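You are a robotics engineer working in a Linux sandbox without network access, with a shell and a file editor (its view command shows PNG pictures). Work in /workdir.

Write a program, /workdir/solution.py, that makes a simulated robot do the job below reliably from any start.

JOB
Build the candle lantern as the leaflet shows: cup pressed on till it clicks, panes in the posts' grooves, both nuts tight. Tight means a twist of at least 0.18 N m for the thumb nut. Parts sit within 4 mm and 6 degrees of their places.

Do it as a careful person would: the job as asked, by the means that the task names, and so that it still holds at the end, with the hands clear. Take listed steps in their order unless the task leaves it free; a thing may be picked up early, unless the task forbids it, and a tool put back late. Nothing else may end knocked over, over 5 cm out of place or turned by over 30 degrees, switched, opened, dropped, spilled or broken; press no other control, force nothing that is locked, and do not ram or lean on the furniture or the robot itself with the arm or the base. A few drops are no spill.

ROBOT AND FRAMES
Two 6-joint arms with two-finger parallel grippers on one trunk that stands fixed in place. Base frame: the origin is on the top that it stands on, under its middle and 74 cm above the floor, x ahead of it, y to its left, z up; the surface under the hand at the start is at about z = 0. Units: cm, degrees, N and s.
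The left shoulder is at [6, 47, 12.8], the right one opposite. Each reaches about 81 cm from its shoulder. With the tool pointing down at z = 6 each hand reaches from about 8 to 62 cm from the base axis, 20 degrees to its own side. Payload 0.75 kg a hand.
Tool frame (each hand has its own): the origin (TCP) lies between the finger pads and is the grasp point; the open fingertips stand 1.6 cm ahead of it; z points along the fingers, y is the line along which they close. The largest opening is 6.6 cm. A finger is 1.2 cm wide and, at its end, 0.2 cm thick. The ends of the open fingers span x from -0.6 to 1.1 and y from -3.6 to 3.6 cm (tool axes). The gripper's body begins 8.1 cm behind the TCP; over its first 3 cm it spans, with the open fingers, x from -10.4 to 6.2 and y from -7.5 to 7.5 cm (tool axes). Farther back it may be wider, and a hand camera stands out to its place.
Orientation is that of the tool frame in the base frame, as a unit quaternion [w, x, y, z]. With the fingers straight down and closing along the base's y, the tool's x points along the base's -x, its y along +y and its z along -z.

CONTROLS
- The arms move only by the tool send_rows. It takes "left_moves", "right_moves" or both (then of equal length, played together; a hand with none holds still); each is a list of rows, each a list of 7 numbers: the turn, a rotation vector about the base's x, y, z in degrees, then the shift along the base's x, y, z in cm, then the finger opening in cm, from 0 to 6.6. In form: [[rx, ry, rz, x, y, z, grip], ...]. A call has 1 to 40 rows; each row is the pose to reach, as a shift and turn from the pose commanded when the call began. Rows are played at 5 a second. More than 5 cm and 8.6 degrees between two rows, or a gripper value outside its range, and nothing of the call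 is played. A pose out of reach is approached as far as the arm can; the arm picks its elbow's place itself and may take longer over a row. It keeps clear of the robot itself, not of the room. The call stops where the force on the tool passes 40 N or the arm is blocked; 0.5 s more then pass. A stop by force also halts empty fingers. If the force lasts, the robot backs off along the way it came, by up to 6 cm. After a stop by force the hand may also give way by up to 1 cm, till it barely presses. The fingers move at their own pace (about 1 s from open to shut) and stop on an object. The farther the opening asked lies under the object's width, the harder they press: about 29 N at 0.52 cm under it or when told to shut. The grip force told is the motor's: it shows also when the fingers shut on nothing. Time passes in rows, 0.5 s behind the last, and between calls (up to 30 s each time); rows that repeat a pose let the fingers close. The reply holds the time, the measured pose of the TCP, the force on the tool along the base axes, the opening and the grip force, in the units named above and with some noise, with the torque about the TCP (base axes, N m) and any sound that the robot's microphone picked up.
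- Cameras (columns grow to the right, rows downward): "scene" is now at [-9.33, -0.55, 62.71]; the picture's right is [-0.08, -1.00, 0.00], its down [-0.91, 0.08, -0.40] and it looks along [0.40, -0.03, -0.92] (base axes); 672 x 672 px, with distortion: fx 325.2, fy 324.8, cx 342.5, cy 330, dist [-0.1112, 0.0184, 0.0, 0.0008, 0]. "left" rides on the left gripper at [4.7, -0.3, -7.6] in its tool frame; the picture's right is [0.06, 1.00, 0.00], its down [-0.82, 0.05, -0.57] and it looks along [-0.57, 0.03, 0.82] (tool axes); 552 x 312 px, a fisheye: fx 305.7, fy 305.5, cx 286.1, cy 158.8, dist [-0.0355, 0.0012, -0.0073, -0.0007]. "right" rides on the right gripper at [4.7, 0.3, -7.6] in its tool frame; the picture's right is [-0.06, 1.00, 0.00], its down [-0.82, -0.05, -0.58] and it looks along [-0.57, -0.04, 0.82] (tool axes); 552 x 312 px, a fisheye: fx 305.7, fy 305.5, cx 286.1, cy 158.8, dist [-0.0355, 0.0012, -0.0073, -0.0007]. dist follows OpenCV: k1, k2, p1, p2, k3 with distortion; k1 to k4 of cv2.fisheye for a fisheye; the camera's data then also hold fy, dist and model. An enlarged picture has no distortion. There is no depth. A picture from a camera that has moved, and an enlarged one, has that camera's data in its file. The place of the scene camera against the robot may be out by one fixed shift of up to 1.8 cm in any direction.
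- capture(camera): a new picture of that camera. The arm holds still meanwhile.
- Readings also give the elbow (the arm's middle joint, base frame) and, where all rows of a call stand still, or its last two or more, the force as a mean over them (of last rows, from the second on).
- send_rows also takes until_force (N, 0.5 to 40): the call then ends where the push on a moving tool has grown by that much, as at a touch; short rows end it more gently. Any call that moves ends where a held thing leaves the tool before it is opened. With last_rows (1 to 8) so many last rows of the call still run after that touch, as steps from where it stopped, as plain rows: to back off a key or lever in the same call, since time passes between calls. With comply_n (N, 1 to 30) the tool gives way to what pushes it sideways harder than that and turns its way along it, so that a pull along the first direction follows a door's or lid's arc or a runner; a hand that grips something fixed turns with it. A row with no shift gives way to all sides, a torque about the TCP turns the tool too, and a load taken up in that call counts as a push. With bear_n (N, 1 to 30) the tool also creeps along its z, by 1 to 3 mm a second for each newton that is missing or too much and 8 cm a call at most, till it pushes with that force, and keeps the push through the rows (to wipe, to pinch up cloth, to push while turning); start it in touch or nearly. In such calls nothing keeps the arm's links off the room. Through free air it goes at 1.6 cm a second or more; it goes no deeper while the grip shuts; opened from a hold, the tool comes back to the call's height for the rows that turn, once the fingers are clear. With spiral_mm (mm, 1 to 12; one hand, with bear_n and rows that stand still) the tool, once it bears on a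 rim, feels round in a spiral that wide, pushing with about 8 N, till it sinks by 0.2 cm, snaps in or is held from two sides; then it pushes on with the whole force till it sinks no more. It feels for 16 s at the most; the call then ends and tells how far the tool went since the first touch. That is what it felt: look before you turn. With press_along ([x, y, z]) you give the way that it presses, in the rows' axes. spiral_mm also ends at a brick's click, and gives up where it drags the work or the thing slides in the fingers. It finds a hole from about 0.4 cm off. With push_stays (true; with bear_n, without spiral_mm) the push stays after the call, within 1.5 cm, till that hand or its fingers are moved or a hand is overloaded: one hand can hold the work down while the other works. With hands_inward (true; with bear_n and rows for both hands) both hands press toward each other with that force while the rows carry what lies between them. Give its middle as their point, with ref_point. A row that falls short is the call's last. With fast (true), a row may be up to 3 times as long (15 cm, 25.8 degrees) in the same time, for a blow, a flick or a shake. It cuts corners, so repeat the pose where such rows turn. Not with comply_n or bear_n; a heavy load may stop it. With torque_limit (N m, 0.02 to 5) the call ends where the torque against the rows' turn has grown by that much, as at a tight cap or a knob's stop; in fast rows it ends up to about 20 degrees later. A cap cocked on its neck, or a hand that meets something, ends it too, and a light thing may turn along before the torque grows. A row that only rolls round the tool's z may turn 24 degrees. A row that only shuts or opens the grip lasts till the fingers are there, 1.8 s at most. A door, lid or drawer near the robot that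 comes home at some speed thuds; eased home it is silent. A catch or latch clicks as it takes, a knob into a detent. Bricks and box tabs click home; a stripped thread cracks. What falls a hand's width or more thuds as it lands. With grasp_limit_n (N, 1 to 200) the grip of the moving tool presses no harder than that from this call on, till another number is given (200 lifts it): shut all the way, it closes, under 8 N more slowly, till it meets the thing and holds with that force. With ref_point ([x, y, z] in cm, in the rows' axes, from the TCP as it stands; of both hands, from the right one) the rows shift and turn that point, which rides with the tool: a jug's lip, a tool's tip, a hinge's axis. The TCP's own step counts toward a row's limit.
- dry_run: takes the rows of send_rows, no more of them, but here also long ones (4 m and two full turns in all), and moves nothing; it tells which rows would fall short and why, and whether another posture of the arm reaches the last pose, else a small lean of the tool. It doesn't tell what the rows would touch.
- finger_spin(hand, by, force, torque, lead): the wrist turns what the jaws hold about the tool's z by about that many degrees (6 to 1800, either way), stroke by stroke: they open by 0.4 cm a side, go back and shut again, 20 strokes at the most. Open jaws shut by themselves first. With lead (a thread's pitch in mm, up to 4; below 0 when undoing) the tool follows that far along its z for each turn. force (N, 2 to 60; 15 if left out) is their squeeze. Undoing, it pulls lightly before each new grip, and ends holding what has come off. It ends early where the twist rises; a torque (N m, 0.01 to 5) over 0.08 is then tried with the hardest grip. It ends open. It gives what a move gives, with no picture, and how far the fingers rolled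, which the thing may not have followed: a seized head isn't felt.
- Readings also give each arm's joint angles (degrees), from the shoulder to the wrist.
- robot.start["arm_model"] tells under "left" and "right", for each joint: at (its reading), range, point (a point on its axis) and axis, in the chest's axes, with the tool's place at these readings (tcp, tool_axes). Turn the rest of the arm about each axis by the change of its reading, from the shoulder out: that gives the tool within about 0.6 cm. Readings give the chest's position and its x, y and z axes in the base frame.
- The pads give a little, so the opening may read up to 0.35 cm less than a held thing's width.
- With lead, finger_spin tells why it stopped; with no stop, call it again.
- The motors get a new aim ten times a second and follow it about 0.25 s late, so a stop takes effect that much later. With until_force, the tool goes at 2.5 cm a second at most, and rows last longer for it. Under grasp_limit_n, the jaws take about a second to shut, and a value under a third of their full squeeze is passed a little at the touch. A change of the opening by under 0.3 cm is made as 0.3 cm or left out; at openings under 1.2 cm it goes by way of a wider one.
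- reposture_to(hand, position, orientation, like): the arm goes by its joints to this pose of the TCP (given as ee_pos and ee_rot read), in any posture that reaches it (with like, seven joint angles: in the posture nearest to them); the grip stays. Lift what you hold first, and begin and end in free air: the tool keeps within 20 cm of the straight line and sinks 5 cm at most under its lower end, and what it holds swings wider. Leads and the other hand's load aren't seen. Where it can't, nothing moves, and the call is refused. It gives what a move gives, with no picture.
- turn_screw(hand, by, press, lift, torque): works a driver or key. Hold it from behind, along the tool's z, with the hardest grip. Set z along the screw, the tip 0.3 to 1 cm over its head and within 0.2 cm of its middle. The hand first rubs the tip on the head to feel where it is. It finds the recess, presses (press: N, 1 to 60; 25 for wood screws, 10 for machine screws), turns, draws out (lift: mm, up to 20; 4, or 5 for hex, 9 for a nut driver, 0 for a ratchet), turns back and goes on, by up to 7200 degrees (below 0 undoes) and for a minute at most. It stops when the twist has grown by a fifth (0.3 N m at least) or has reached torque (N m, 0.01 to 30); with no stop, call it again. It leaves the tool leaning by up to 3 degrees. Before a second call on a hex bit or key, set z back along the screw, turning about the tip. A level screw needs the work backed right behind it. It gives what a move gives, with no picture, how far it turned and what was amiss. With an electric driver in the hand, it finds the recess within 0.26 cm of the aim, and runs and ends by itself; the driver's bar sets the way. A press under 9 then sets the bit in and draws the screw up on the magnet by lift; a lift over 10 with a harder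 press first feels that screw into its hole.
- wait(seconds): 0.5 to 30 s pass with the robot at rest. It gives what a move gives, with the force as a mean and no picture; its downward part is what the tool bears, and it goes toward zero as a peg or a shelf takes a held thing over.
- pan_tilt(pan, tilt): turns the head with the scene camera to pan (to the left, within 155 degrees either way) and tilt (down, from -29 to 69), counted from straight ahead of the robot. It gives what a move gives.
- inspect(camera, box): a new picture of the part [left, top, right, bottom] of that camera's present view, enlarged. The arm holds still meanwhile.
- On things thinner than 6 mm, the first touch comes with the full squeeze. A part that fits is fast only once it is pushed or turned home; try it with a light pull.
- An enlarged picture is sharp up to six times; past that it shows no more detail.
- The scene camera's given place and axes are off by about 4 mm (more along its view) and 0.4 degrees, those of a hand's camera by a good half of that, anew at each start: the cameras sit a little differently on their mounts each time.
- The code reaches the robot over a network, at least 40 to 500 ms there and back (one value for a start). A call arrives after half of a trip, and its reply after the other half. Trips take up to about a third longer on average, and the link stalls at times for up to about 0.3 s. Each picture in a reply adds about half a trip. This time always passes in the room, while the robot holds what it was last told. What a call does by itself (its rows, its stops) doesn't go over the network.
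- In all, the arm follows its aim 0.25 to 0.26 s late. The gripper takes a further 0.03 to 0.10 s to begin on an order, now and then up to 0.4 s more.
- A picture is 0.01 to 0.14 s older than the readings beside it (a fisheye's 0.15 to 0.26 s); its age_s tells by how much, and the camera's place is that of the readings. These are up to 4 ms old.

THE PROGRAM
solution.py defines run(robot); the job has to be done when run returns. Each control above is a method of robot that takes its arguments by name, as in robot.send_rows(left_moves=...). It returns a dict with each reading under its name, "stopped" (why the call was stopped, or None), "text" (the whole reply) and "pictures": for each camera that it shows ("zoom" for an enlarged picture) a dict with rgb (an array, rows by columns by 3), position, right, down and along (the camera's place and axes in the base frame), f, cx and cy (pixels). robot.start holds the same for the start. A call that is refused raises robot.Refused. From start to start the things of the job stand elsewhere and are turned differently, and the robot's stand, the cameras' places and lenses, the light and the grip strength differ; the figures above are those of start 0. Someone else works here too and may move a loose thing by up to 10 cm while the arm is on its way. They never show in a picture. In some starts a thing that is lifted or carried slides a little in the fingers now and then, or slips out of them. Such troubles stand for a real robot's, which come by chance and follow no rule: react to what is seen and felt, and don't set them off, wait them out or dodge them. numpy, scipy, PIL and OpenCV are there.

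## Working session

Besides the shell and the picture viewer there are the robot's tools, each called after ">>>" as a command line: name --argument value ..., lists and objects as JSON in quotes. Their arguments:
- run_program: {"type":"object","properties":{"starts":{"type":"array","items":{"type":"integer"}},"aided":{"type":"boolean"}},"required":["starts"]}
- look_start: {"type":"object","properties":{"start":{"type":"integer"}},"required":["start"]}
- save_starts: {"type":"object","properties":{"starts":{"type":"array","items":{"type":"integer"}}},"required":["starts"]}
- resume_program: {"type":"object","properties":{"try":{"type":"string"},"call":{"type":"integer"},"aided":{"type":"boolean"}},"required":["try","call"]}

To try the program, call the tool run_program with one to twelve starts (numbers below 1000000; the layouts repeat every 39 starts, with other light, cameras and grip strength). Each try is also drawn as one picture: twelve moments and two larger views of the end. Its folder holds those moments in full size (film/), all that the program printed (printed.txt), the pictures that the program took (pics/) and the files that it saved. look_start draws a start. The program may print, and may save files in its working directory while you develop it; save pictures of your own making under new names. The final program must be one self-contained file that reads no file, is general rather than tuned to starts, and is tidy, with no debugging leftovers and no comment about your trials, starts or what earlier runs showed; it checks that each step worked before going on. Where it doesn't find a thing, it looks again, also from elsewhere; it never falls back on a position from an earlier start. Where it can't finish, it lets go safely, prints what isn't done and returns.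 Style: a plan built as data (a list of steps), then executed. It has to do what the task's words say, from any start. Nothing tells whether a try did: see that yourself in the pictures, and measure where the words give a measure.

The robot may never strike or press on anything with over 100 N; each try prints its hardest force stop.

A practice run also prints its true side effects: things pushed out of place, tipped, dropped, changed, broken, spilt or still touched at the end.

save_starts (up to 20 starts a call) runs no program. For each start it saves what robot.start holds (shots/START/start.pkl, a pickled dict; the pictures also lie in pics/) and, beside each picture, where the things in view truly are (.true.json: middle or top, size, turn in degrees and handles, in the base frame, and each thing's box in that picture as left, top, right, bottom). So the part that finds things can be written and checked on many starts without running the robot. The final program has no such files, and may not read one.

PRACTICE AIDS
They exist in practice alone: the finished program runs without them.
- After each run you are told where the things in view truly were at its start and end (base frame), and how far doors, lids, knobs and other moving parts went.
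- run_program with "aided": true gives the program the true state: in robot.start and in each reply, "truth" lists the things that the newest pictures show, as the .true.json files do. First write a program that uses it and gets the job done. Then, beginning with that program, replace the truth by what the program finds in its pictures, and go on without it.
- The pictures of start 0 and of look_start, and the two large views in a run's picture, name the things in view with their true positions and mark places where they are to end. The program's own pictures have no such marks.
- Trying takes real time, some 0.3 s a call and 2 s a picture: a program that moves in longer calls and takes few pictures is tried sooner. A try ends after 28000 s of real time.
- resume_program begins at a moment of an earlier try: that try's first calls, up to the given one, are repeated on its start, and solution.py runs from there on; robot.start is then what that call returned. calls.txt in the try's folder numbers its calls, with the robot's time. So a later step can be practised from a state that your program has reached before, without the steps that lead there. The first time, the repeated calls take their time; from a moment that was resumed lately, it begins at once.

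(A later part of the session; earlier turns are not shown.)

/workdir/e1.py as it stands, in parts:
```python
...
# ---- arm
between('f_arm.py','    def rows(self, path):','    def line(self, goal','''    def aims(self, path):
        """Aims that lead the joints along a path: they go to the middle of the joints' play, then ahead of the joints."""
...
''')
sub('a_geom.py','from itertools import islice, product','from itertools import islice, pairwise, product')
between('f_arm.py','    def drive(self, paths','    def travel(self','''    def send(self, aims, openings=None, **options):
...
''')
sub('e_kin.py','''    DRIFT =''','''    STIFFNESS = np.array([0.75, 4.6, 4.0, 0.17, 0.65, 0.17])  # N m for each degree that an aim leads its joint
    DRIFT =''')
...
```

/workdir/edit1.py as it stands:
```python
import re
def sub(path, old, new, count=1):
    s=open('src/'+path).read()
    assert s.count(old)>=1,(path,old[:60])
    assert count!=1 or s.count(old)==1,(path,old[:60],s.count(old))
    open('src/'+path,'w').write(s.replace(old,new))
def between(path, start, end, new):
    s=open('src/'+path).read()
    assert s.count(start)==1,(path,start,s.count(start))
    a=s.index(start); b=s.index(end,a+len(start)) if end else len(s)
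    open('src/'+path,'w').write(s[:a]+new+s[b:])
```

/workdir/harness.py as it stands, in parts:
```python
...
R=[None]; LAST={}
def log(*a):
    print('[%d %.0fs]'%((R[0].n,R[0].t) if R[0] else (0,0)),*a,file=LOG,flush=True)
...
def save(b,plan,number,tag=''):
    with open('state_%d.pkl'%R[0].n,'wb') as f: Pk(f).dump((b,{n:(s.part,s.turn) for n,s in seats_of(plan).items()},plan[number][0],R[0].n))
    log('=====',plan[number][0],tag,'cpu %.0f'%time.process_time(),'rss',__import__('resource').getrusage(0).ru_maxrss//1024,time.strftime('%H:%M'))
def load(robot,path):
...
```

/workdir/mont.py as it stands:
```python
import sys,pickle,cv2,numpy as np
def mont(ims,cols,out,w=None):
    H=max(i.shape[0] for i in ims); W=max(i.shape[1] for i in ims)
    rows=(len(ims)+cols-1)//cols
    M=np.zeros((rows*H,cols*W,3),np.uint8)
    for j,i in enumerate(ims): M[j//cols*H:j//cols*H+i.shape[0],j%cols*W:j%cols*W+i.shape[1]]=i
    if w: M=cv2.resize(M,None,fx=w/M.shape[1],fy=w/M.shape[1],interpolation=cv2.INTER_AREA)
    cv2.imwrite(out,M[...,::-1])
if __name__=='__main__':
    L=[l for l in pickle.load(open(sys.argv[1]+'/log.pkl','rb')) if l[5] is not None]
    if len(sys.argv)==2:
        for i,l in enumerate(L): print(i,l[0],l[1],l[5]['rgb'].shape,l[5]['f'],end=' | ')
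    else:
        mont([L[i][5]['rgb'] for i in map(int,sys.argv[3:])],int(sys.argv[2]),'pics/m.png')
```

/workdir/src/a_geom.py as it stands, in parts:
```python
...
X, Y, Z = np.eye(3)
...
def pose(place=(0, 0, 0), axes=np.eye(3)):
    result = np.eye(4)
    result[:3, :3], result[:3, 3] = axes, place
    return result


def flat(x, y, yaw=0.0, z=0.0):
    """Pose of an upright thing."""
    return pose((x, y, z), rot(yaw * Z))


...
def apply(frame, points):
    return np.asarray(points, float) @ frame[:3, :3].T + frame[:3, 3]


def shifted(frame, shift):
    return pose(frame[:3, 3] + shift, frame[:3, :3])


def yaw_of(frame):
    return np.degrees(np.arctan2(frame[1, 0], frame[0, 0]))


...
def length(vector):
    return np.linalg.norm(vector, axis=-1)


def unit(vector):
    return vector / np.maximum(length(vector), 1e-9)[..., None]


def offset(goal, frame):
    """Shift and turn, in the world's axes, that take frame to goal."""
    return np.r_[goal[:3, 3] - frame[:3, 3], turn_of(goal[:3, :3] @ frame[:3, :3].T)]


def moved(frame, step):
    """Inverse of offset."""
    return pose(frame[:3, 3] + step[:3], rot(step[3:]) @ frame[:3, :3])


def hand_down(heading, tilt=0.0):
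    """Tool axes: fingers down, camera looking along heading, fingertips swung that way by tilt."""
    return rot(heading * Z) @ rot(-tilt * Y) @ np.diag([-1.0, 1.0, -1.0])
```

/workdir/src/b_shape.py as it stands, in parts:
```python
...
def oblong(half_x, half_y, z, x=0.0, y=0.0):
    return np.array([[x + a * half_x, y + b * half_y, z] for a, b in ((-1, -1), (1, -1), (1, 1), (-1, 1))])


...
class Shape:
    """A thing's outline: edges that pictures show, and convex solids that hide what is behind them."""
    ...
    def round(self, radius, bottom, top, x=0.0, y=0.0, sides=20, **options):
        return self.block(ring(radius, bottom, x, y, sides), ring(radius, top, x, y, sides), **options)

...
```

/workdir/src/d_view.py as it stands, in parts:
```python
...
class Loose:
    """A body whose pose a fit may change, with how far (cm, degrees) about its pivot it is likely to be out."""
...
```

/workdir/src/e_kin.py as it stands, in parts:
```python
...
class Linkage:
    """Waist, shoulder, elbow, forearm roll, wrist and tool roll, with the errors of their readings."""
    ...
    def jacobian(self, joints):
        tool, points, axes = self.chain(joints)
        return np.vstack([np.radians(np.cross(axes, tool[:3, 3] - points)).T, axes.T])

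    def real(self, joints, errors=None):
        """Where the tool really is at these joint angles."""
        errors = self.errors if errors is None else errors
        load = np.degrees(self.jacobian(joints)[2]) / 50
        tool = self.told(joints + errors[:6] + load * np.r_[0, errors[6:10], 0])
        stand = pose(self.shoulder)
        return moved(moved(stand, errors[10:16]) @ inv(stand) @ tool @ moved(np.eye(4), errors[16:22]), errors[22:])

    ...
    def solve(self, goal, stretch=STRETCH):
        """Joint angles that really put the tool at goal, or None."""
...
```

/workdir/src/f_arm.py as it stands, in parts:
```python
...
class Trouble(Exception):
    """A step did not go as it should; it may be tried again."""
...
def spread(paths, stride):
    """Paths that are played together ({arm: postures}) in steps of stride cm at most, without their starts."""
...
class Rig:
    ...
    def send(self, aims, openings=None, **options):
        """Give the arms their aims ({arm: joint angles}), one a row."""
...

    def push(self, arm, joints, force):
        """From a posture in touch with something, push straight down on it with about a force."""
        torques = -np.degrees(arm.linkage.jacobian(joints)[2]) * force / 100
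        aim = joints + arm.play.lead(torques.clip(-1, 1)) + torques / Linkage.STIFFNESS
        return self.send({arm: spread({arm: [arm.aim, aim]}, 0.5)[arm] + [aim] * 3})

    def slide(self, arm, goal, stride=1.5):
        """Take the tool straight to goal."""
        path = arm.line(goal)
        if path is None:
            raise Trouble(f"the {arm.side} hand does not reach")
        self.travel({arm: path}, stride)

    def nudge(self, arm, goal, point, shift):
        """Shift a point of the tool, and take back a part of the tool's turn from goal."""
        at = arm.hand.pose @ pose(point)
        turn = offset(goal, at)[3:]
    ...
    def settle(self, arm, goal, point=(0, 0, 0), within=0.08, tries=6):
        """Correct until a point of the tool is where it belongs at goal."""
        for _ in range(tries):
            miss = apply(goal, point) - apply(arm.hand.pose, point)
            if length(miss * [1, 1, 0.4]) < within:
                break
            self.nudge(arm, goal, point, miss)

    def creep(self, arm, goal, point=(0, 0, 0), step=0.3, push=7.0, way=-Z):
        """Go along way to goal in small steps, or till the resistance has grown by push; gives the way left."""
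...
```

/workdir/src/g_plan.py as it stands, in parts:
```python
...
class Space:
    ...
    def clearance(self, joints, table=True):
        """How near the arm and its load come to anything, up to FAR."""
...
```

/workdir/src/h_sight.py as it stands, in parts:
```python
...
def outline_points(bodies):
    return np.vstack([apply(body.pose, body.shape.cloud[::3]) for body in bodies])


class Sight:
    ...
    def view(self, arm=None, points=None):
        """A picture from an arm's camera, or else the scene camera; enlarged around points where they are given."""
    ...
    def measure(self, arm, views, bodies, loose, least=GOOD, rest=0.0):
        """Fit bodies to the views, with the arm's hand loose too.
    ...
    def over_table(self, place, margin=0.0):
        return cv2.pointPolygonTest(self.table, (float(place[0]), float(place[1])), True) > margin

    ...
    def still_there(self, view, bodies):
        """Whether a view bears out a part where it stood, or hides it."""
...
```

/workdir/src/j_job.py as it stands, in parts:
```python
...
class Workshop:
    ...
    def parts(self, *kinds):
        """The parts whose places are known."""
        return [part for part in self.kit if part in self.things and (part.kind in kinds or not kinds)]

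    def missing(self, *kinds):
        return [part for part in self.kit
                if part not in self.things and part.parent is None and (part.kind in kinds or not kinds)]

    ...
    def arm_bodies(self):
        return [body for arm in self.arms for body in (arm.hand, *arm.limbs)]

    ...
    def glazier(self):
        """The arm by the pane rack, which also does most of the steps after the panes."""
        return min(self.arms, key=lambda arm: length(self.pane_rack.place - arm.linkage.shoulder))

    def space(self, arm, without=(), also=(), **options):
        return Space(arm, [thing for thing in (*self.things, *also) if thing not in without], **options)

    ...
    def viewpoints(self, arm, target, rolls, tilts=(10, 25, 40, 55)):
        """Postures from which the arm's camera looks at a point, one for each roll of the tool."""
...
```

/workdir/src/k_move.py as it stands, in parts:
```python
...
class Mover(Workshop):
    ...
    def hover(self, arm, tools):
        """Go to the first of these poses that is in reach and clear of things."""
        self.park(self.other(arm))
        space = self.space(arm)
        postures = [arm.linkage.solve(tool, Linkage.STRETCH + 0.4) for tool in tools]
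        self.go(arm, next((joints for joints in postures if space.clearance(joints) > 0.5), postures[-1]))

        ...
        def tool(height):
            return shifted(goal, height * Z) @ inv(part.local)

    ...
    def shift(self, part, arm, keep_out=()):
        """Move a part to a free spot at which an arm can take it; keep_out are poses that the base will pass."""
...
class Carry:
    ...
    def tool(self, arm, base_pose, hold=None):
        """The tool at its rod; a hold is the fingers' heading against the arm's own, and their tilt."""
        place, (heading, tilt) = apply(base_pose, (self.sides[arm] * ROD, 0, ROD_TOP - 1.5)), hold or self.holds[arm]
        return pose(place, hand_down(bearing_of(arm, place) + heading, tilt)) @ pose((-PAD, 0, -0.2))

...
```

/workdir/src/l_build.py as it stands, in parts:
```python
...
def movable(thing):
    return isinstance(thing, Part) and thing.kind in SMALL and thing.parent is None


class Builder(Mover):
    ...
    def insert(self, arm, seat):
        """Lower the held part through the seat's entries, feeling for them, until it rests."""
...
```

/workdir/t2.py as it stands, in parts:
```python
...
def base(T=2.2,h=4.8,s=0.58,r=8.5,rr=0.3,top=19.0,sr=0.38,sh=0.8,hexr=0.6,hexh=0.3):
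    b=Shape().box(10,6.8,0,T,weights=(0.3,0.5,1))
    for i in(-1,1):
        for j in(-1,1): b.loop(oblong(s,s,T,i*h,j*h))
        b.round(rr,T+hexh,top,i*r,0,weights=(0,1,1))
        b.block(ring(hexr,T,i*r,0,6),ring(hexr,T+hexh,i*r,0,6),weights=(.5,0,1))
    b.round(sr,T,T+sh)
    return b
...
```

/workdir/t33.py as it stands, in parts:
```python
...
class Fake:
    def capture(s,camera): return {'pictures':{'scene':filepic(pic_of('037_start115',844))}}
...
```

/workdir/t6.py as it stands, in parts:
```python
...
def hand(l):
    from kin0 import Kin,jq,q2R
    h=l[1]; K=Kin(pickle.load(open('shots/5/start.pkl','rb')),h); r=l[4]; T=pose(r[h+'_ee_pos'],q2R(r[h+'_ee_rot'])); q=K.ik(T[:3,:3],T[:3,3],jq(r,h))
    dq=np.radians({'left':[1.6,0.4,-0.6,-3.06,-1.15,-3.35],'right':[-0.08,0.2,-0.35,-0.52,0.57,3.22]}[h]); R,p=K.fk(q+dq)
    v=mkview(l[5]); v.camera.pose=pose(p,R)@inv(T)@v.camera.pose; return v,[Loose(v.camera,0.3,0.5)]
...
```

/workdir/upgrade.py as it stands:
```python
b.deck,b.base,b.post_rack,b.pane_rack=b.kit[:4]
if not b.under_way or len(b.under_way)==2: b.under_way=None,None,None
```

```bash
cd /workdir && for x in "039_start118 179 184" "039_start118 698 705" "039_start123 329 334" "039_start127 174 179" "039_start131 62 68" "039_start131 86 91" "038_start100 146 151" "037_start115 835 841"; do set -- $x; echo == $1; awk -v a=$2 -v b=$3 '$1>=a && $1<=b' runs/$1/raw.txt | cut -c1-70; done
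```

```text
== 039_start118
179 275.1 send_rows 4 l [47.64, 33.99, 13.58] 4.2 0.0 [6.6, -2.5, 0.8]
180 276.4 send_rows 4 l [47.46, 33.95, 13.11] 4.2 0.1 [10.0, -2.9, 1.6
181 277.8 send_rows 4 l [47.5, 33.94, 13.29] 4.2 0.0 [-7.8, 2.8, -2.5]
182 279.2 send_rows 4 l [47.52, 33.94, 13.31] 2.1 33.5 [-1.0, 0.3, -0.
183 282.4 send_rows 9 l [47.68, 33.86, 17.1] 0.87 32.9 [-0.7, -0.2, -0
184 283.8 send_rows 4 l [48.11, 33.7, 16.99] 1.88 0.0 [11.3, -3.4, 2.7
== 039_start118
698 1049.1 send_rows 4 r [47.83, -37.6, 1.9] 4.48 0.0 [-7.9, -1.7, 2.0
699 1050.5 send_rows 4 r [48.08, -37.47, 2.11] 4.48 0.1 [-2.3, 0.3, -1
700 1051.9 send_rows 4 r [48.07, -37.47, 2.14] 4.48 0.1 [5.3, 1.8, -4.
701 1053.3 send_rows 4 r [48.15, -37.55, 2.13] 4.48 0.1 [9.7, 3.2, -3.
702 1054.7 send_rows 4 r [48.15, -37.63, 2.1] 4.48 0.1 [12.3, 2.5, -3.
703 1056.1 send_rows 4 r [48.16, -37.66, 2.11] 2.41 32.8 [-0.1, -1.3, 
704 1058.4 send_rows 7 r [48.15, -37.63, 4.55] 0.0 26.3 [0.3, 0.9, 0.7
705 1059.8 send_rows 4 l [26.72, 46.89, 39.07] 6.61 0.0 [-2.3, -0.4, -
== 039_start123
329 528.8 send_rows 4 r [35.47, -34.04, 11.15] 1.26 0.0 [-1.0, 0.2, 1.
330 530.2 send_rows 4 r [35.48, -34.05, 10.83] 1.26 0.0 [-0.1, -0.9, 3
331 531.6 send_rows 4 r [35.47, -34.05, 10.82] 0.21 32.9 [2.8, 1.4, 0.
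332 533.9 send_rows 9 r [35.44, -34.04, 14.37] 0.21 33.1 [1.9, 0.4, -5
333 541.0 send_rows 31 r [17.76, -5.28, 32.17] 0.0 22.9 [2.9, 7.8, 6.2
334 542.4 send_rows 4 l [26.79, 47.02, 38.97] 4.05 0.1 [-2.2, -0.1, -2
== 039_start127
174 331.7 send_rows 4 l [47.43, 29.9, 13.25] 4.14 0.0 [-8.1, 2.9, -0.2
175 333.4 send_rows 4 l [47.53, 29.84, 13.3] 4.14 0.1 [-11.1, 3.9, -3.
176 335.1 send_rows 4 l [47.51, 29.8, 13.36] 2.13 26.1 [-1.1, 0.2, -1.
177 337.7 send_rows 9 l [47.64, 29.78, 17.09] 2.13 26.0 [1.2, -1.0, -5
178 341.6 send_rows 28 l [45.68, 33.57, 26.17] 0.0 13.5 [-0.5, 0.1, 0.
179 343.3 send_rows 4 l [46.18, 33.45, 25.63] 0.99 0.0 [12.8, -4.6, 6.
== 039_start131
62 138.7 send_rows 4 l [10.06, 16.18, 3.31] 4.8 0.1 [1.0, -4.7, -3.1] 
63 140.4 send_rows 4 l [9.98, 16.32, 3.16] 4.8 0.0 [-0.9, -1.5, 4.4] [
64 142.1 send_rows 4 l [10.01, 16.52, 2.92] 4.8 0.0 [0.1, -2.1, 3.8] [
65 143.8 send_rows 4 l [10.02, 16.53, 2.91] 2.83 32.9 [-0.5, 0.0, -0.3
66 146.2 send_rows 7 l [10.16, 16.61, 5.23] 2.83 33.0 [0.6, -1.5, -8.3
67 148.9 send_rows 22 l [16.81, 11.85, 15.25] 0.0 25.4 [-0.7, 3.0, -2.
68 150.7 send_rows 4 l [16.99, 11.25, 14.85] 1.0 0.0 [-0.5, 4.4, 0.8] 
== 039_start131
86 180.9 send_rows 4 l [12.04, 14.49, 2.98] 4.8 0.1 [-1.9, 7.6, 0.1] [
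87 182.6 send_rows 4 l [12.15, 14.54, 2.91] 4.8 0.0 [-1.6, 4.7, 2.5] [
88 184.4 send_rows 4 l [12.13, 14.51, 2.92] 2.83 33.4 [1.1, -1.7, 0.1]
89 186.7 send_rows 7 l [12.08, 14.53, 5.2] 2.83 33.2 [-0.1, -2.2, -8.2
90 189.2 send_rows 15 l [18.98, 11.27, 8.37] 0.0 25.9 [-0.5, 1.5, -1.4
91 190.9 send_rows 4 l [18.97, 11.2, 8.42] 1.0 0.1 [-3.3, 7.3, -0.7] [
== 038_start100
146 283.6 send_rows 4 r [14.66, -16.81, 3.4] 4.79 0.1 [0.6, 1.1, 3.7] 
147 285.1 send_rows 4 r [14.68, -16.78, 2.92] 4.79 0.1 [-0.6, 1.0, 4.1
148 286.6 send_rows 4 r [14.66, -16.79, 2.92] 2.8 33.0 [0.4, 1.9, 0.4]
149 288.7 send_rows 7 r [14.6, -16.87, 5.28] 2.8 33.5 [0.7, 1.9, -7.5]
150 291.3 send_rows 26 r [15.63, -15.62, 6.9] 0.0 24.5 [-0.7, -2.2, -0
151 292.8 send_rows 4 r [15.59, -15.5, 6.91] 1.01 0.1 [-1.9, -5.5, 1.6
== 037_start115
836 1288.6 send_rows 4 r [16.12, -23.1, 2.69] 4.56 0.1 [-0.5, 0.3, 4.0
837 1290.0 send_rows 4 r [16.05, -22.91, 2.21] 4.56 0.2 [1.0, -0.5, 2.
838 1291.3 send_rows 4 r [15.96, -23.03, 1.88] 4.56 0.1 [-0.6, 0.2, 2.
839 1292.7 send_rows 4 r [15.93, -23.03, 1.87] 2.35 33.2 [0.7, 3.1, -0
840 1295.3 send_rows 7 r [15.98, -23.03, 4.46] 0.0 16.8 [-1.6, -2.3, -
841 1296.7 send_rows 4 l [27.04, 47.11, 38.39] 6.6 0.1 [0.1, -0.7, -0.
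```

```bash
cd /workdir && cat > x1.py <<'E'
from harness import *
import harness as H
def torque_lead(arm,joints,force):
    return np.degrees(arm.linkage.jacobian(joints)[:3]).T@force/100/Linkage.STIFFNESS
def bear(rig,arm,tools,forces,rest=2):
    path=[arm.linkage.solve(t,59.5) for t in tools]
    aims=[a+torque_lead(arm,j,np.asarray(f,float)) for a,j,f in zip(arm.aims(path)[1:],path,forces)]
    aims=spread({arm:[arm.aim,*aims]},2.0)[arm]
    r=rig.send({arm:aims+aims[-1:]*rest})
    log('   bear',len(aims),'miss',offset(tools[-1],arm.hand.pose),'F',arm.force,r)
    return r
def tips(place,heading):
    return pose(place,hand_down(heading))@pose((-0.35,0,-1.6))
def truth_pane(b):
    R[0].capture(camera='scene')
    t=[t for t in R[0].truth if 'pane' in t['name'] and 'rack' not in t['name'] and np.hypot(t['centre'][0]-16.4,t['centre'][1]+6)>6.5]
    log('   TRUTH',[(k['centre'],k['yaw'],k['tilt'],k['foot_top_z']) for k in t]); return t
def snap(b,arm,name):
    v=b.sight.view(arm); z=b.sight.view(None,apply(arm.hand.pose,oblong(9,9,0)))
    mont([v.rgb,z.rgb],2,name+'.jpg'); return v,z
E
cat > solution.py <<'E'
import sys; sys.path.insert(0,'/workdir')
def run(robot):
    import x1 as X
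    from x1 import np,log,tips,bear,flat,rot,pose,Z,shifted,apply
    b,plan,k=X.load(robot,'039_start123/state_498.pkl'); arm=b.right; rig=b.rig
    log(X.truth_pane(b))
    views=[]
    for joints in b.viewpoints(arm,np.array([21,-17,0.]),[0,60],(0,15,30)):
        b.go(arm,joints); X.snap(b,arm,'v%d'%len(views)); views.append(1)
    X.save(b,plan,k)
    # press on the propped pane and drag it downhill
    down=np.array([np.cos(np.radians(-46)),np.sin(np.radians(-46)),0])
    p=np.array([20.5,-16.5,0])+2.3*down
    arm.opening=3.0
    t=tips(p+0.8*Z,-46)
    log('clear',b.space(arm,opening=3.0).clearance(arm.linkage.solve(t),table=False))
    best=max(((b.space(arm,opening=3.0).clearance(arm.linkage.solve(pose(p+0.8*Z,X.hand_down(h,tl))@pose((-0.35,0,-1.6))),table=False),h,tl) for h in (-46,134) for tl in (0,15,-15,30,-30)))
    log(best)
    t=pose(p+0.8*Z,X.hand_down(*best[1:]))@pose((-0.35,0,-1.6))
    b.go(arm,arm.linkage.solve(shifted(t,3*Z))); X.snap(b,arm,'a')
    log('left',rig.creep(arm,shifted(t,-0.8*Z),step=0.3),apply(arm.hand.pose,(0.35,0,1.6)))
    t=arm.hand.pose
    n=9
    bear(rig,arm,[shifted(t,down*4*k/n-0.5*Z*k/n) for k in range(n+1)],[-7*Z]+[-7*Z+2*down]*n)
    X.snap(b,arm,'b'); X.truth_pane(b)
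    rig.slide(arm,shifted(arm.hand.pose,3*Z)); X.snap(b,arm,'c'); X.truth_pane(b)
    X.save(b,plan,k)
E
```

```text
(no output)
```

>>> resume_program --try "039_start123" --call 498 --aided true

```text
start 123: the program ran to its end; ended at 803 s after 29 calls; force stops 0; side effects: none; picture: runs/040_start123/film.png
truly, at the start (base frame, cm): lantern base middle [27.8, -1.3, 9.5], turned -66.0 degrees; beeswax candle middle [-0.2, -20.8, 3.5], turned -116.0 degrees; corner post middle [37.5, 35.4, 8.5], turned -90.0 degrees; glass pane middle [35.5, -19.4, 7.0], turned 0.0 degrees; corner post middle [37.5, 29.8, 8.5], turned 0.0 degrees; glass pane middle [35.5, -24.4, 7.0], turned 0.0 degrees; corner post middle [37.5, 24.2, 8.5], turned -90.0 degrees; glass pane middle [35.5, -29.6, 7.0], turned 0.0 degrees; corner post middle [37.5, 18.6, 8.5], turned 180.0 degrees; glass pane middle [35.5, -34.4, 7.0], turned 0.0 degrees; top frame middle [12.9, 28.6, 0.8], turned -163.0 degrees; copper hood middle [9.3, -9.0, 2.8], turned 21.0 degrees; strap handle middle [27.0, -42.6, 3.8], turned 156.0 degrees; candle cup middle [10.5, 9.7, 1.7], turned -143.0 degrees; thumb nut middle [6.3, -27.2, 0.8], turned 90.0 degrees; thumb nut middle [21.7, -28.0, 0.8], turned 59.0 degrees
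truly, at the end (base frame, cm): lantern base middle [16.3, -6.0, 9.5], turned -136.0 degrees; beeswax candle middle [16.3, -5.9, 7.1], turned 139.0 degrees; corner post middle [9.5, -5.9, 8.7], turned -48.0 degrees; glass pane middle [19.8, -9.4, 8.7], turned 44.0 degrees; corner post middle [16.2, -12.7, 8.7], turned 44.0 degrees; glass pane middle [13.0, -2.5, 8.7], turned 44.0 degrees; corner post middle [23.1, -6.1, 8.7], turned 134.0 degrees; glass pane middle [19.8, -2.7, 8.7], turned 134.0 degrees; corner post middle [16.4, 0.8, 8.7], turned -136.0 degrees; glass pane middle [21.0, -16.8, 0.2], turned 134.0 degrees; top frame middle [12.9, 28.6, 0.8], turned -163.0 degrees; copper hood middle [50.2, -29.9, 2.8], turned -70.0 degrees; strap handle middle [27.0, -42.6, 3.8], turned 156.0 degrees; candle cup middle [16.3, -6.0, 3.9], turned 127.0 degrees; thumb nut middle [6.3, -27.2, 0.8], turned 90.0 degrees; thumb nut middle [21.7, -28.0, 0.8], turned 59.0 degrees
```

```bash
cd /workdir; cut -c1-200 runs/040_start123/log.txt; cd runs/040_start123; ls *.pkl; python3 -c "
import sys; sys.path.insert(0,'/workdir')
from mont import *
mont([cv2.imread(f+'.jpg')[...,::-1] for f in ('v0','a','b','c')],2,'/tmp/a.png',1500)"
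```

```text
[499 0s]    TRUTH [([20.9, -16.5, 1.3], 131.0, 89, [0.0, 2.6])]
[499 0s] [{'name': 'glass pane', 'centre': [20.9, -16.5, 1.3], 'size': [8.3, 0.3, 12.9], 'yaw': 131.0, 'tilt': 89, 'foot_top_z': [0.0, 2.6]}]
[505 778s] ===== slide pane 4 in  cpu 1 rss 121 11:41
[505 778s] clear 1.1592540679985417
[505 778s] (2.5, -46, -15)
[519 798s] left 0.835909974814786 [ 22.16 -18.23   0.83]
[520 800s]    bear 10 miss [ 0.73 -0.19  0.18  1.14  0.63 -1.5 ] F [-8.6  6.7 10.9] None
[523 800s]    TRUTH [([21.0, -16.8, 0.2], 134.0, 90, [0.0, 0.3])]
[527 802s]    TRUTH [([21.0, -16.8, 0.2], 134.0, 90, [0.0, 0.3])]
[527 802s] ===== slide pane 4 in  cpu 1 rss 121 11:41
state_505.pkl
state_527.pkl
```

View /tmp/a.png

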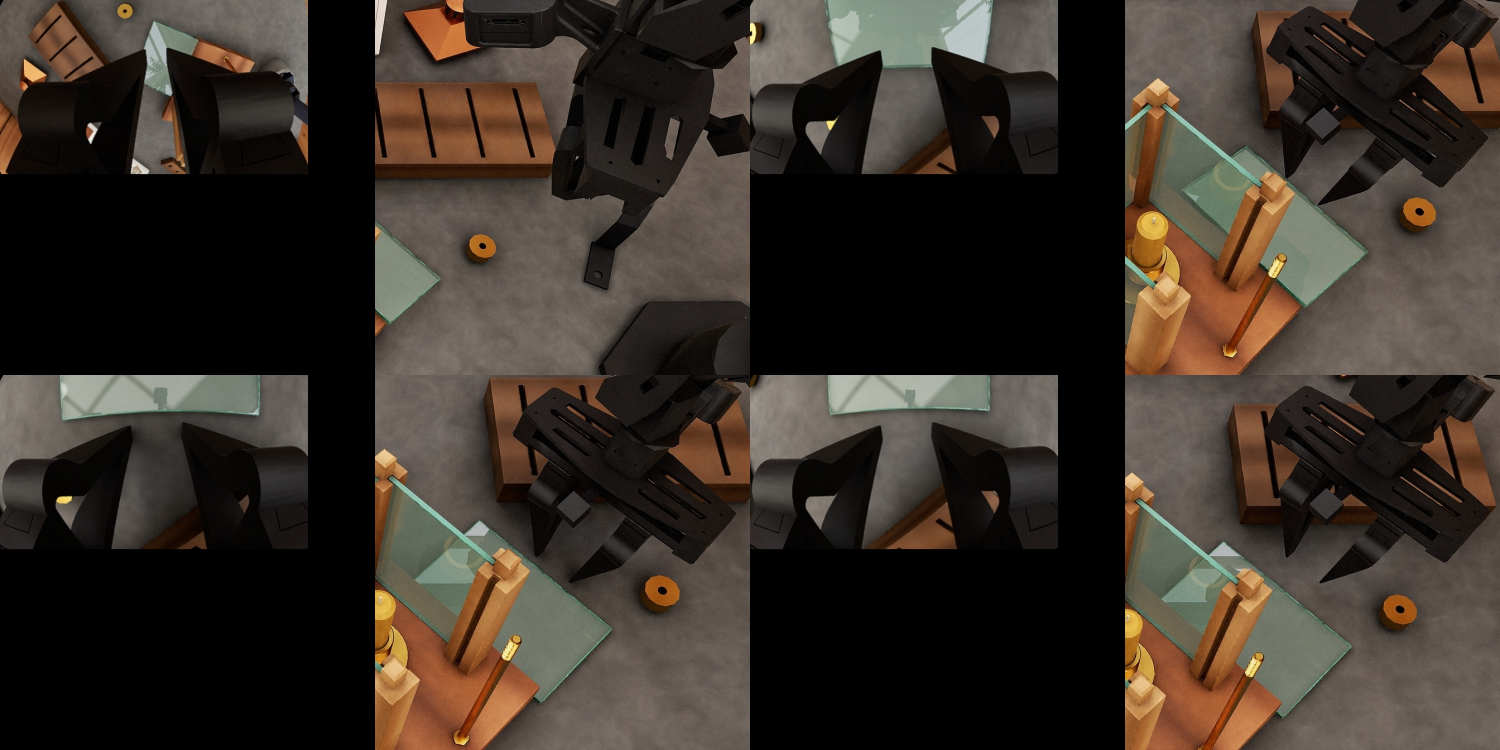

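```bash
cd /workdir && cat > solution.py <<'E'
import sys; sys.path.insert(0,'/workdir')
def run(robot):
    import x1 as X
    from x1 import np,log,tips,bear,flat,rot,pose,Z,shifted,apply
    b,plan,k=X.load(robot,'040_start123/state_527.pkl'); arm=b.right; rig=b.rig
    down=np.array([np.cos(np.radians(-46)),np.sin(np.radians(-46)),0])
    for force,tl in ((8,-10),(16,-10)):
        tr=X.truth_pane(b)[0]
        p=np.array([tr['centre'][0]-0.35,tr['centre'][1]-0.05,0])+1.0*down
        t=pose(p+0.32*Z,X.hand_down(-46,tl))@pose((-0.35,0,-1.6))
        log('clear',b.space(arm,opening=3.0).clearance(arm.linkage.solve(t),table=False))
        rig.slide(arm,shifted(t,1.5*Z))
        log('left',rig.creep(arm,shifted(t,-0.8*Z),step=0.3),apply(arm.hand.pose,(0.35,0,1.6)))
        t=arm.hand.pose
        n=6
        bear(rig,arm,[t,t],[-force*Z]*2)
        bear(rig,arm,[shifted(t,down*2*k/n) for k in range(n+1)],[-force*Z]+[-force*Z+0.3*force*down]*n)
        log('at',apply(arm.hand.pose,(0.35,0,1.6)))
        X.snap(b,arm,'b%d'%force); X.truth_pane(b)
        rig.slide(arm,shifted(arm.hand.pose,2*Z))
    X.truth_pane(b)
    X.save(b,plan,k)
E
```

```text
(no output)
```

>>> resume_program --try "040_start123" --call 527 --aided true

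```text
start 123: the program ran to its end; ended at 833 s after 28 calls; force stops 0; side effects: none; picture: runs/041_start123/film.png
truly, at the start (base frame, cm): lantern base middle [27.8, -1.3, 9.5], turned -66.0 degrees; beeswax candle middle [-0.2, -20.8, 3.5], turned -116.0 degrees; corner post middle [37.5, 35.4, 8.5], turned -90.0 degrees; glass pane middle [35.5, -19.4, 7.0], turned 0.0 degrees; corner post middle [37.5, 29.8, 8.5], turned 0.0 degrees; glass pane middle [35.5, -24.4, 7.0], turned 0.0 degrees; corner post middle [37.5, 24.2, 8.5], turned -90.0 degrees; glass pane middle [35.5, -29.6, 7.0], turned 0.0 degrees; corner post middle [37.5, 18.6, 8.5], turned 180.0 degrees; glass pane middle [35.5, -34.4, 7.0], turned 0.0 degrees; top frame middle [12.9, 28.6, 0.8], turned -163.0 degrees; copper hood middle [9.3, -9.0, 2.8], turned 21.0 degrees; strap handle middle [27.0, -42.6, 3.8], turned 156.0 degrees; candle cup middle [10.5, 9.7, 1.7], turned -143.0 degrees; thumb nut middle [6.3, -27.2, 0.8], turned 90.0 degrees; thumb nut middle [21.7, -28.0, 0.8], turned 59.0 degrees
truly, at the end (base frame, cm): lantern base middle [16.3, -6.0, 9.5], turned -136.0 degrees; beeswax candle middle [16.3, -5.9, 7.1], turned 139.0 degrees; corner post middle [9.5, -5.9, 8.7], turned -48.0 degrees; glass pane middle [19.8, -9.4, 8.7], turned 44.0 degrees; corner post middle [16.2, -12.7, 8.7], turned 44.0 degrees; glass pane middle [13.0, -2.5, 8.7], turned 44.0 degrees; corner post middle [23.1, -6.1, 8.7], turned 134.0 degrees; glass pane middle [19.8, -2.7, 8.7], turned 134.0 degrees; corner post middle [16.4, 0.8, 8.7], turned -136.0 degrees; glass pane middle [23.8, -21.5, 0.2], turned 154.0 degrees; top frame middle [12.9, 28.6, 0.8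], turned -163.0 degrees; copper hood middle [50.2, -29.9, 2.8], turned -70.0 degrees; strap handle middle [27.0, -42.6, 3.8], turned 156.0 degrees; candle cup middle [16.3, -6.0, 3.9], turned 127.0 degrees; thumb nut middle [6.3, -27.2, 0.8], turned 90.0 degrees; thumb nut middle [21.5, -28.4, 0.8], turned 56.0 degrees
```

```bash
cd /workdir; cut -c1-200 runs/041_start123/log.txt
```

```text
[528 0s]    TRUTH [([21.0, -16.8, 0.2], 134.0, 90, [0.0, 0.3])]
[528 0s] clear 1.809437463852123
[535 813s] left 0.87977409954948 [ 21.4  -17.51   0.4 ]
[536 815s]    bear 2 miss [ 0.04  0.02 -0.01  0.25  0.31 -0.25] F [0.9 2.2 5. ] None
[537 817s]    bear 7 miss [-0.22  0.51 -0.01  1.11  1.35 -0.91] F [0.2 7.1 3.6] None
[537 817s] at [ 23.04 -19.5    0.4 ]
[540 817s]    TRUTH [([22.6, -18.8, 0.2], 134.0, 90, [0.0, 0.3])]
[542 819s]    TRUTH [([22.6, -18.8, 0.2], 134.0, 90, [0.0, 0.3])]
[542 819s] clear 2.5
[548 827s] left 0.8646608516222236 [ 23.06 -19.52   0.38]
[549 828s]    bear 2 miss [ 0.06  0.04  0.    0.47  0.57 -0.49] F [ 1.9  7.4 14.4] None
[550 831s]    bear 8 miss [-0.51  1.13  0.02  2.49  2.39 -3.02] F [-3.6  7.7 11.8] None
[550 831s] at [ 25.   -22.18   0.33]
[553 831s]    TRUTH [([23.8, -21.5, 0.1], 154.0, 90, [0.0, 0.3])]
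[555 833s]    TRUTH [([23.8, -21.5, 0.2], 154.0, 90, [0.0, 0.3])]
[555 833s] ===== slide pane 4 in  cpu 1 rss 121 11:44
```

```bash
cd /workdir && cat > /tmp/ed.py <<'E'
import sys; sys.path.insert(0,'/workdir')
from edit1 import *
between('f_arm.py','    def push(self, arm','    def slide(self','''    def push(self, arm, joints, force):
        """From a posture in touch with something, push straight down on it with about a force."""
        lead = arm.linkage.give(joints, -force * Z)
        aim = joints + arm.play.lead((lead * Linkage.STIFFNESS).clip(-1, 1)) + lead
        return self.send({arm: spread({arm: [arm.aim, aim]}, 0.5)[arm] + [aim] * 3})

    def bear(self, arm, tools, forces):
        """Lead the tool through poses, one a row, while it pushes with about these forces."""
        path = [arm.linkage.solve(tool, Linkage.STRETCH + 0.5) for tool in tools]
        if any(joints is None for joints in path):
            raise Trouble(f"the {arm.side} hand does not reach")
        aims = [aim + arm.linkage.give(joints, force) for aim, joints, force in zip(arm.aims(path)[1:], path, forces)]
        if self.send({arm: spread({arm: [arm.aim, *aims]}, 2.0)[arm] + aims[-1:] * 2}):
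            raise Trouble("a push was cut short")

''')
sub('e_kin.py','    def real(self, joints','''    def give(self, joints, force):
        """How far the aims must lead the joints for the tool to push with a force."""
        return force @ np.degrees(self.jacobian(joints)[:3]) / 100 / self.STIFFNESS

    def real(self, joints''')
sub('a_geom.py','def hand_down(heading','''def between(start, end, stride):
    """Poses on the straight way from start to end, both included, some stride cm or six times as many degrees apart."""
    step = offset(end, start)
    count = int(max(length(step[:3]), length(step[3:]) / 6) / stride) + 1
    return [moved(start, step * k / count) for k in range(count + 1)]


def hand_down(heading''')
E
python3 /tmp/ed.py; grep -n "between" src/*.py | grep -v open_between | cut -c1-110
cat > src/l_flat.py <<'E'


# ---------------------------------------------------------------- raising a pane that lies flat

PLATE = Shape().box(PANE / 2, 4.15, 0, 0.32)  # a pane that lies along x
ON_PLATE = pose((-PANE / 2, 0, 0.16), np.c_[Y, Z, X])
TIPS = np.array([0.35, 0, 1.6])               # between the fingertips, in the tool's frame
SPREAD = 4.4                                  # the opening in which the fingertips drag or push a pane


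def fingertips(place, heading, tilt=0.0):
    return pose(place, hand_down(heading, tilt)) @ pose(-TIPS)


def plate_of(part):
    """Where a pane that lies down is, seen from above."""
    along = part.pose[:3, 2]
    return flat(*apply(part.pose, PANE / 2 * Z)[:2], np.degrees(np.arctan2(along[1], along[0])))


class Raiser:
    """A pane is too wide to be gripped where it lies, so it is dragged to its rack and tipped up against that."""

    def __init__(self, shop, part):
        self.shop, self.part, self.arm, self.rig = shop, part, shop.glazier(), shop.rig
        self.without = [part, *shop.arm_bodies()]

    def room(self, plate):
        """How near the pane comes to anything at a pose."""
        things = [thing for thing in self.shop.things if thing not in self.without]
        return min(gap(PLATE, plate, thing.shape, thing.pose) for thing in things) if self.shop.sight.over_table(plate[:3, 3], 8) else 0

    def best_track(self, tracks):
        """Of some lists of poses for the tool, the first along which the hand has room; or None."""
        space = self.shop.space(self.arm, self.without, opening=SPREAD)
        for tools in tracks:
            tools = [shifted(tools[0], 2.5 * Z), *tools]
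            postures = [space.linkage.solve(tool) for tool in tools]
            if (all(joints is not None for joints in postures) and np.abs(np.diff(postures, axis=0)).max() < 30
                    and all(space.clearance(joints, table=False) > 0.7 for joints in postures)):
                return tools[1:]
        return None

    def drag_track(self, start, end):
        plates = between(start, end, 1.0)
        least = min(self.room(start) - 0.05, 0.8)
        if any(self.room(plate) < least for plate in plates[::-1]):
            return None
        return self.best_track([plate @ fingertips(0.32 * Z, heading, tilt) for plate in plates]
                               for tilt in (0, 20, -20) for heading in range(0, 360, 45))

    def arc(self, wall):
        """The tool's poses as it pushes the pane's far edge to a wall, and tips it up a little past upright."""
        angles = np.radians(np.r_[0, 0, 0, 0:97:6])
        places = np.c_[-PANE * np.cos(angles) - 0.32 * np.sin(angles) - 0.55, 0 * angles, PANE * np.sin(angles)]
        places[:3, 0] -= (2.7, 1.8, 0.9)
        forces = np.c_[np.cos(angles), 0 * angles, -np.sin(angles)] * (5 + 4 * np.sin(angles))[:, None]
        tools = self.best_track([wall @ fingertips(place, heading) for place in places] for heading in (0, 180))
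        return tools, forces @ wall[:3, :3].T

    def walls(self):
        """Poses at the foot of the rack's sides, with x into it, at which the pane can be tipped up."""
        rack = self.shop.pane_rack
        sides = [flat(0, 0, turn) @ flat(-5.2, along) for turn in (0, 180) for along in (0, -5.5, 5.5)]
        walls = [rack.pose @ side for side in sides + [flat(0, 0, turn) @ flat(-10.0, 0) for turn in (90, 270)]]
        return [wall for wall in walls if self.room(wall @ flat(-PANE / 2 - 1.2, 0)) > 0.8 and self.arc(wall)[0]]

    def route(self):
        """Poses through which the pane can be dragged to a wall, and that wall; or None."""
        random, tree, walls = np.random.default_rng(0), [[plate_of(self.part)]], self.walls()
        path = tree[0]
        for _ in range(600 if walls else 0):
            for wall in sorted(walls, key=lambda wall: length((wall - path[-1])[:2, 3])) if path else ():
                goal = wall @ flat(-PANE / 2 - 1.2, 0, 180 * round((yaw_of(path[-1]) - yaw_of(wall)) / 180))
                if self.drag_track(path[-1], goal):
                    return path + [goal], wall
            branch = tree[int(len(tree) * random.random()**2)]
            path = branch + [moved(branch[-1], random.normal(0, (5, 5, 0, 0, 0, 25)))]
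            if self.room(path[-1]) > 1.0 and self.drag_track(*path[-2:]):
                tree.append(path)
            else:
                path = None
        return None

    def touch(self, tool):
        """Bring the fingertips down at a pose till they touch; gives how much higher that is."""
        self.arm.opening = SPREAD
        self.shop.hover(self.arm, [shifted(tool, rise * Z) for rise in (4, 2.5)])
        self.rig.slide(self.arm, shifted(tool, 1.0 * Z))
        self.rig.settle(self.arm, shifted(tool, 0.8 * Z), TIPS, 0.2)
        return self.rig.creep(self.arm, shifted(tool, -0.9 * Z), TIPS) - 0.9

    def lift_off(self):
        self.rig.slide(self.arm, shifted(self.arm.hand.pose, 3 * Z))

    def drag(self, tools):
        rise = self.touch(tools[0])
        tools = [shifted(tool, rise * Z) for tool in [tools[0], *tools]]
        ways = unit(np.gradient([tool[:3, 3] for tool in tools], axis=0) * [1, 1, 0])
        for first in range(0, len(tools) - 1, 24):
            self.rig.bear(self.arm, tools[first:first + 25], 1.0 * ways[first:] - 9 * Z)
        log('DRAG', rise, offset(tools[-1], self.arm.hand.pose), self.arm.force)
        self.lift_off()

    def tip_up(self, wall):
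        tools, forces = self.arc(wall)
        rise = self.touch(tools[0])
        tools = [shifted(tool, rise * Z) for tool in tools]
        self.rig.bear(self.arm, tools[:4], [-2 * Z, -2 * Z + forces[0] / 3, -2 * Z + forces[0] / 2, -2 * Z + forces[0]])
        log('PUSHED', rise, offset(tools[3], self.arm.hand.pose), self.arm.force)
        for k in range(4, len(tools), 4):
            self.rig.bear(self.arm, tools[k:k + 4], forces[k:k + 4])
            log('ARC', k, offset(tools[k + 3], self.arm.hand.pose), self.arm.force)
            spy(k)
        self.lift_off()
E
cat > solution.py <<'E'
import sys; sys.path.insert(0,'/workdir')
def run(robot):
    import x1 as X, dev, time
    from x1 import np,log,flat,rot,pose,Z,shifted,apply
    b,plan,k=X.load(robot,'041_start123/state_555.pkl'); arm=b.right; rig=b.rig
    part=b.missing()[0]; part.pose=flat(23.45,-21.55,64)@X.ON_PLATE; b.things.append(part)
    def look():
        views=[b.sight.view(arm),b.sight.view(None,X.outline_points([part]))]
        b.sight.measure(arm,views,[part],[X.Loose(part,(0.6,0.6,0),(0,0,5),(0,0,6.45))]); log(X.fmt(X.plate_of(part))); X.truth_pane(b)
    dev.spy=lambda k:(X.snap(b,arm,'arc%d'%k),X.truth_pane(b))
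    look()
    for nut in b.parts(X.NUT): b.sight.still_there(b.sight.view(),[nut])
    r=X.Raiser(b,part); t=time.process_time(); path,wall=r.route(); log('route',[X.fmt(p) for p in path],time.process_time()-t)
    for goal in path[1:]:
        r.drag(r.drag_track(X.plate_of(part),goal)); part.pose=goal@X.ON_PLATE; look()
    b.wall=wall; X.save(b,plan,k)
    r.tip_up(wall); dev.spy(99)
    X.save(b,plan,k)
E
python3 - <<'E'
import x1 as X, time
from x1 import *
b,plan,k=X.load(None,'041_start123/state_555.pkl')
part=b.missing()[0]; part.pose=flat(23.45,-21.55,64)@X.ON_PLATE; b.things.append(part)
r=X.Raiser(b,part); t=time.process_time(); print([fmt(w) for w in r.walls()]); path,wall=r.route(); log('route',[X.fmt(p) for p in path],time.process_time()-t)
E
```

```text
src/a_geom.py:76:def between(start, end, stride):
src/b_shape.py:34:        """A solid between two polygons; weights are for its lower rim, its sides and its up
src/b_shape.py:123:    """The distance between two shapes, up to FAR; below zero where they overlap."""
src/b_shape.py:124:    between = inv(other_frame) @ frame
src/b_shape.py:126:    if np.any(np.abs(apply(between, middle) - other_middle) > other_half + np.abs(between[:
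src/b_shape.py:128:    return min(other.distance(apply(between, shape.cloud)), shape.distance(apply(inv(betwee
src/c_parts.py:9:POST = 13.0       # a post between its shoulders
src/e_kin.py:57:        """How many rows the way between two postures takes."""Traceback (most recent call last):
  File "<stdin>", line 3, in <module>
AttributeError: 'numpy.ndarray' object has no attribute 'load'
```

```bash
cd /workdir && sed -i 's/^def between(start, end, stride)/def straight(start, end, stride)/' src/a_geom.py && sed -i 's/plates = between(/plates = straight(/' src/l_flat.py && python3 - <<'E'
from x1 import *
b,plan,k=load(None,'041_start123/state_555.pkl')
part=b.missing()[0]; part.pose=flat(23.45,-21.55,64)@ON_PLATE; b.things.append(part)
r=Raiser(b,part); t=time.process_time(); print([fmt(w) for w in r.walls()],r.room(plate_of(part))); path,wall=r.route(); log('route',[fmt(p) for p in path],time.process_time()-t)
E
```

```text
['(35.25 -17.05 0.00 y-89.8 l0.0)'] -0.17999996223572517Traceback (most recent call last):
  File "<stdin>", line 4, in <module>
TypeError: cannot unpack non-iterable NoneType object
```

```bash
cd /workdir && cat > /tmp/ed.py <<'E'
import sys; sys.path.insert(0,'/workdir')
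from edit1 import *
sub('l_flat.py','    def touch(self','''    def clear_route(self):
        """A route, with the small parts moved out of it where it cannot go round them."""
        shop, found = self.shop, self.route()
        if not found:
            loose = [part for part in shop.parts() if movable(part)]
            self.without += loose
            found = self.route()
            if not found:
                raise Trouble("there is no room to raise the pane")
            plates = [plate for leg in pairwise(found[0]) for plate in straight(*leg, 3.0)]
            for part in loose:
                if min(gap(BASE.shape.block_around, plate, part.shape, part.pose) for plate in plates) < 0.5:
                    shop.shift(part, self.arm, [*plates, shop.base.pose])
            del self.without[-len(loose):]
        return found

    def touch(self''')
sub('l_flat.py','range(600 if walls','range(300 if walls')
E
python3 /tmp/ed.py; sed -i 's/r.route()/r.clear_route()/' solution.py
```

```text
(no output)
```

>>> resume_program --try "041_start123" --call 555 --aided true

```text
start 123: the program crashed; ended at 833 s after 2 calls; force stops 0; side effects: none; picture: runs/042_start123/film.png
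truly, at the start (base frame, cm): lantern base middle [27.8, -1.3, 9.5], turned -66.0 degrees; beeswax candle middle [-0.2, -20.8, 3.5], turned -116.0 degrees; corner post middle [37.5, 35.4, 8.5], turned -90.0 degrees; glass pane middle [35.5, -19.4, 7.0], turned 0.0 degrees; corner post middle [37.5, 29.8, 8.5], turned 0.0 degrees; glass pane middle [35.5, -24.4, 7.0], turned 0.0 degrees; corner post middle [37.5, 24.2, 8.5], turned -90.0 degrees; glass pane middle [35.5, -29.6, 7.0], turned 0.0 degrees; corner post middle [37.5, 18.6, 8.5], turned 180.0 degrees; glass pane middle [35.5, -34.4, 7.0], turned 0.0 degrees; top frame middle [12.9, 28.6, 0.8], turned -163.0 degrees; copper hood middle [9.3, -9.0, 2.8], turned 21.0 degrees; strap handle middle [27.0, -42.6, 3.8], turned 156.0 degrees; candle cup middle [10.5, 9.7, 1.7], turned -143.0 degrees; thumb nut middle [6.3, -27.2, 0.8], turned 90.0 degrees; thumb nut middle [21.7, -28.0, 0.8], turned 59.0 degrees
truly, at the end (base frame, cm): lantern base middle [16.3, -6.0, 9.5], turned -136.0 degrees; beeswax candle middle [16.3, -5.9, 7.1], turned 139.0 degrees; corner post middle [9.5, -5.9, 8.7], turned -48.0 degrees; glass pane middle [19.8, -9.4, 8.7], turned 44.0 degrees; corner post middle [16.2, -12.7, 8.7], turned 44.0 degrees; glass pane middle [13.0, -2.5, 8.7], turned 44.0 degrees; corner post middle [23.1, -6.1, 8.7], turned 134.0 degrees; glass pane middle [19.8, -2.7, 8.7], turned 134.0 degrees; corner post middle [16.4, 0.8, 8.7], turned -136.0 degrees; glass pane middle [23.8, -21.5, 0.2], turned 154.0 degrees; top frame middle [12.9, 28.6, 0.8], turned -163.0 degrees; copper hood middle [50.2, -29.9, 2.8], turned -70.0 degrees; strap handle middle [27.0, -42.6, 3.8], turned 156.0 degrees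; candle cup middle [16.3, -6.0, 3.9], turned 127.0 degrees; thumb nut middle [6.3, -27.2, 0.8], turned 90.0 degrees; thumb nut middle [21.5, -28.4, 0.8], turned 56.0 degrees
Traceback (most recent call last):
  File "solution.py", line 11, in run
    look()
    ~~~~^^
  File "solution.py", line 9, in look
    b.sight.measure(arm,views,[part],[X.Loose(part,(0.6,0.6,0),(0,0,5),(0,0,6.45))]); log(X.fmt(X.plate_of(part))); X.truth_pane(b)
    ~~~~~~~~~~~~~~~^^^^^^^^^^^^^^^^^^^^^^^^^^^^^^^^^^^^^^^^^^^^^^^^^^^^^^^^^^^^^^^^^
  File "/workdir/harness.py", line 37, in measure
    try: f=_measure(self,arm,views,bodies,loose,*a,**k)
           ~~~~~~~~^^^^^^^^^^^^^^^^^^^^^^^^^^^^^^^^^^^^
  File "/workdir/src/h_sight.py", line 57, in measure
    fit = Fit(views, bodies, loose, self.screens()).search()
  File "/workdir/src/d_view.py", line 324, in search
    results.append((self.quality() - 0.003 * strain @ strain, self.state()))
                    ~~~~~~~~~~~~^^
  File "/workdir/harness.py", line 35, in q
    def q(s,b=None): fits[:]=[s]; return _q(s,b)
                                         ~~^^^^^
  File "/workdir/src/d_view.py", line 276, in quality
    return sum(self.support[body] for body in bodies) / sum(self.seen[body] for body in bodies)
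           ~~~^^^^^^^^^^^^^^^^^^^^^^^^^^^^^^^^^^^^^^^
  File "/workdir/src/d_view.py", line 276, in <genexpr>
    return sum(self.support[body] for body in bodies) / sum(self.seen[body] for body in bodies)
               ~~~~~~~~~~~~^^^^^^
KeyError: None
```

```bash
cd /workdir; cut -c1-200 runs/042_start123/log.txt
```

```text
(no output)
```

```bash
cd /workdir && sed -i 's/def q(s,b=None): fits\[:\]=\[s\]; return _q(s,b)/def q(s,*b): fits[:]=[s]; return _q(s,*b)/' harness.py
```

```text
(no output)
```

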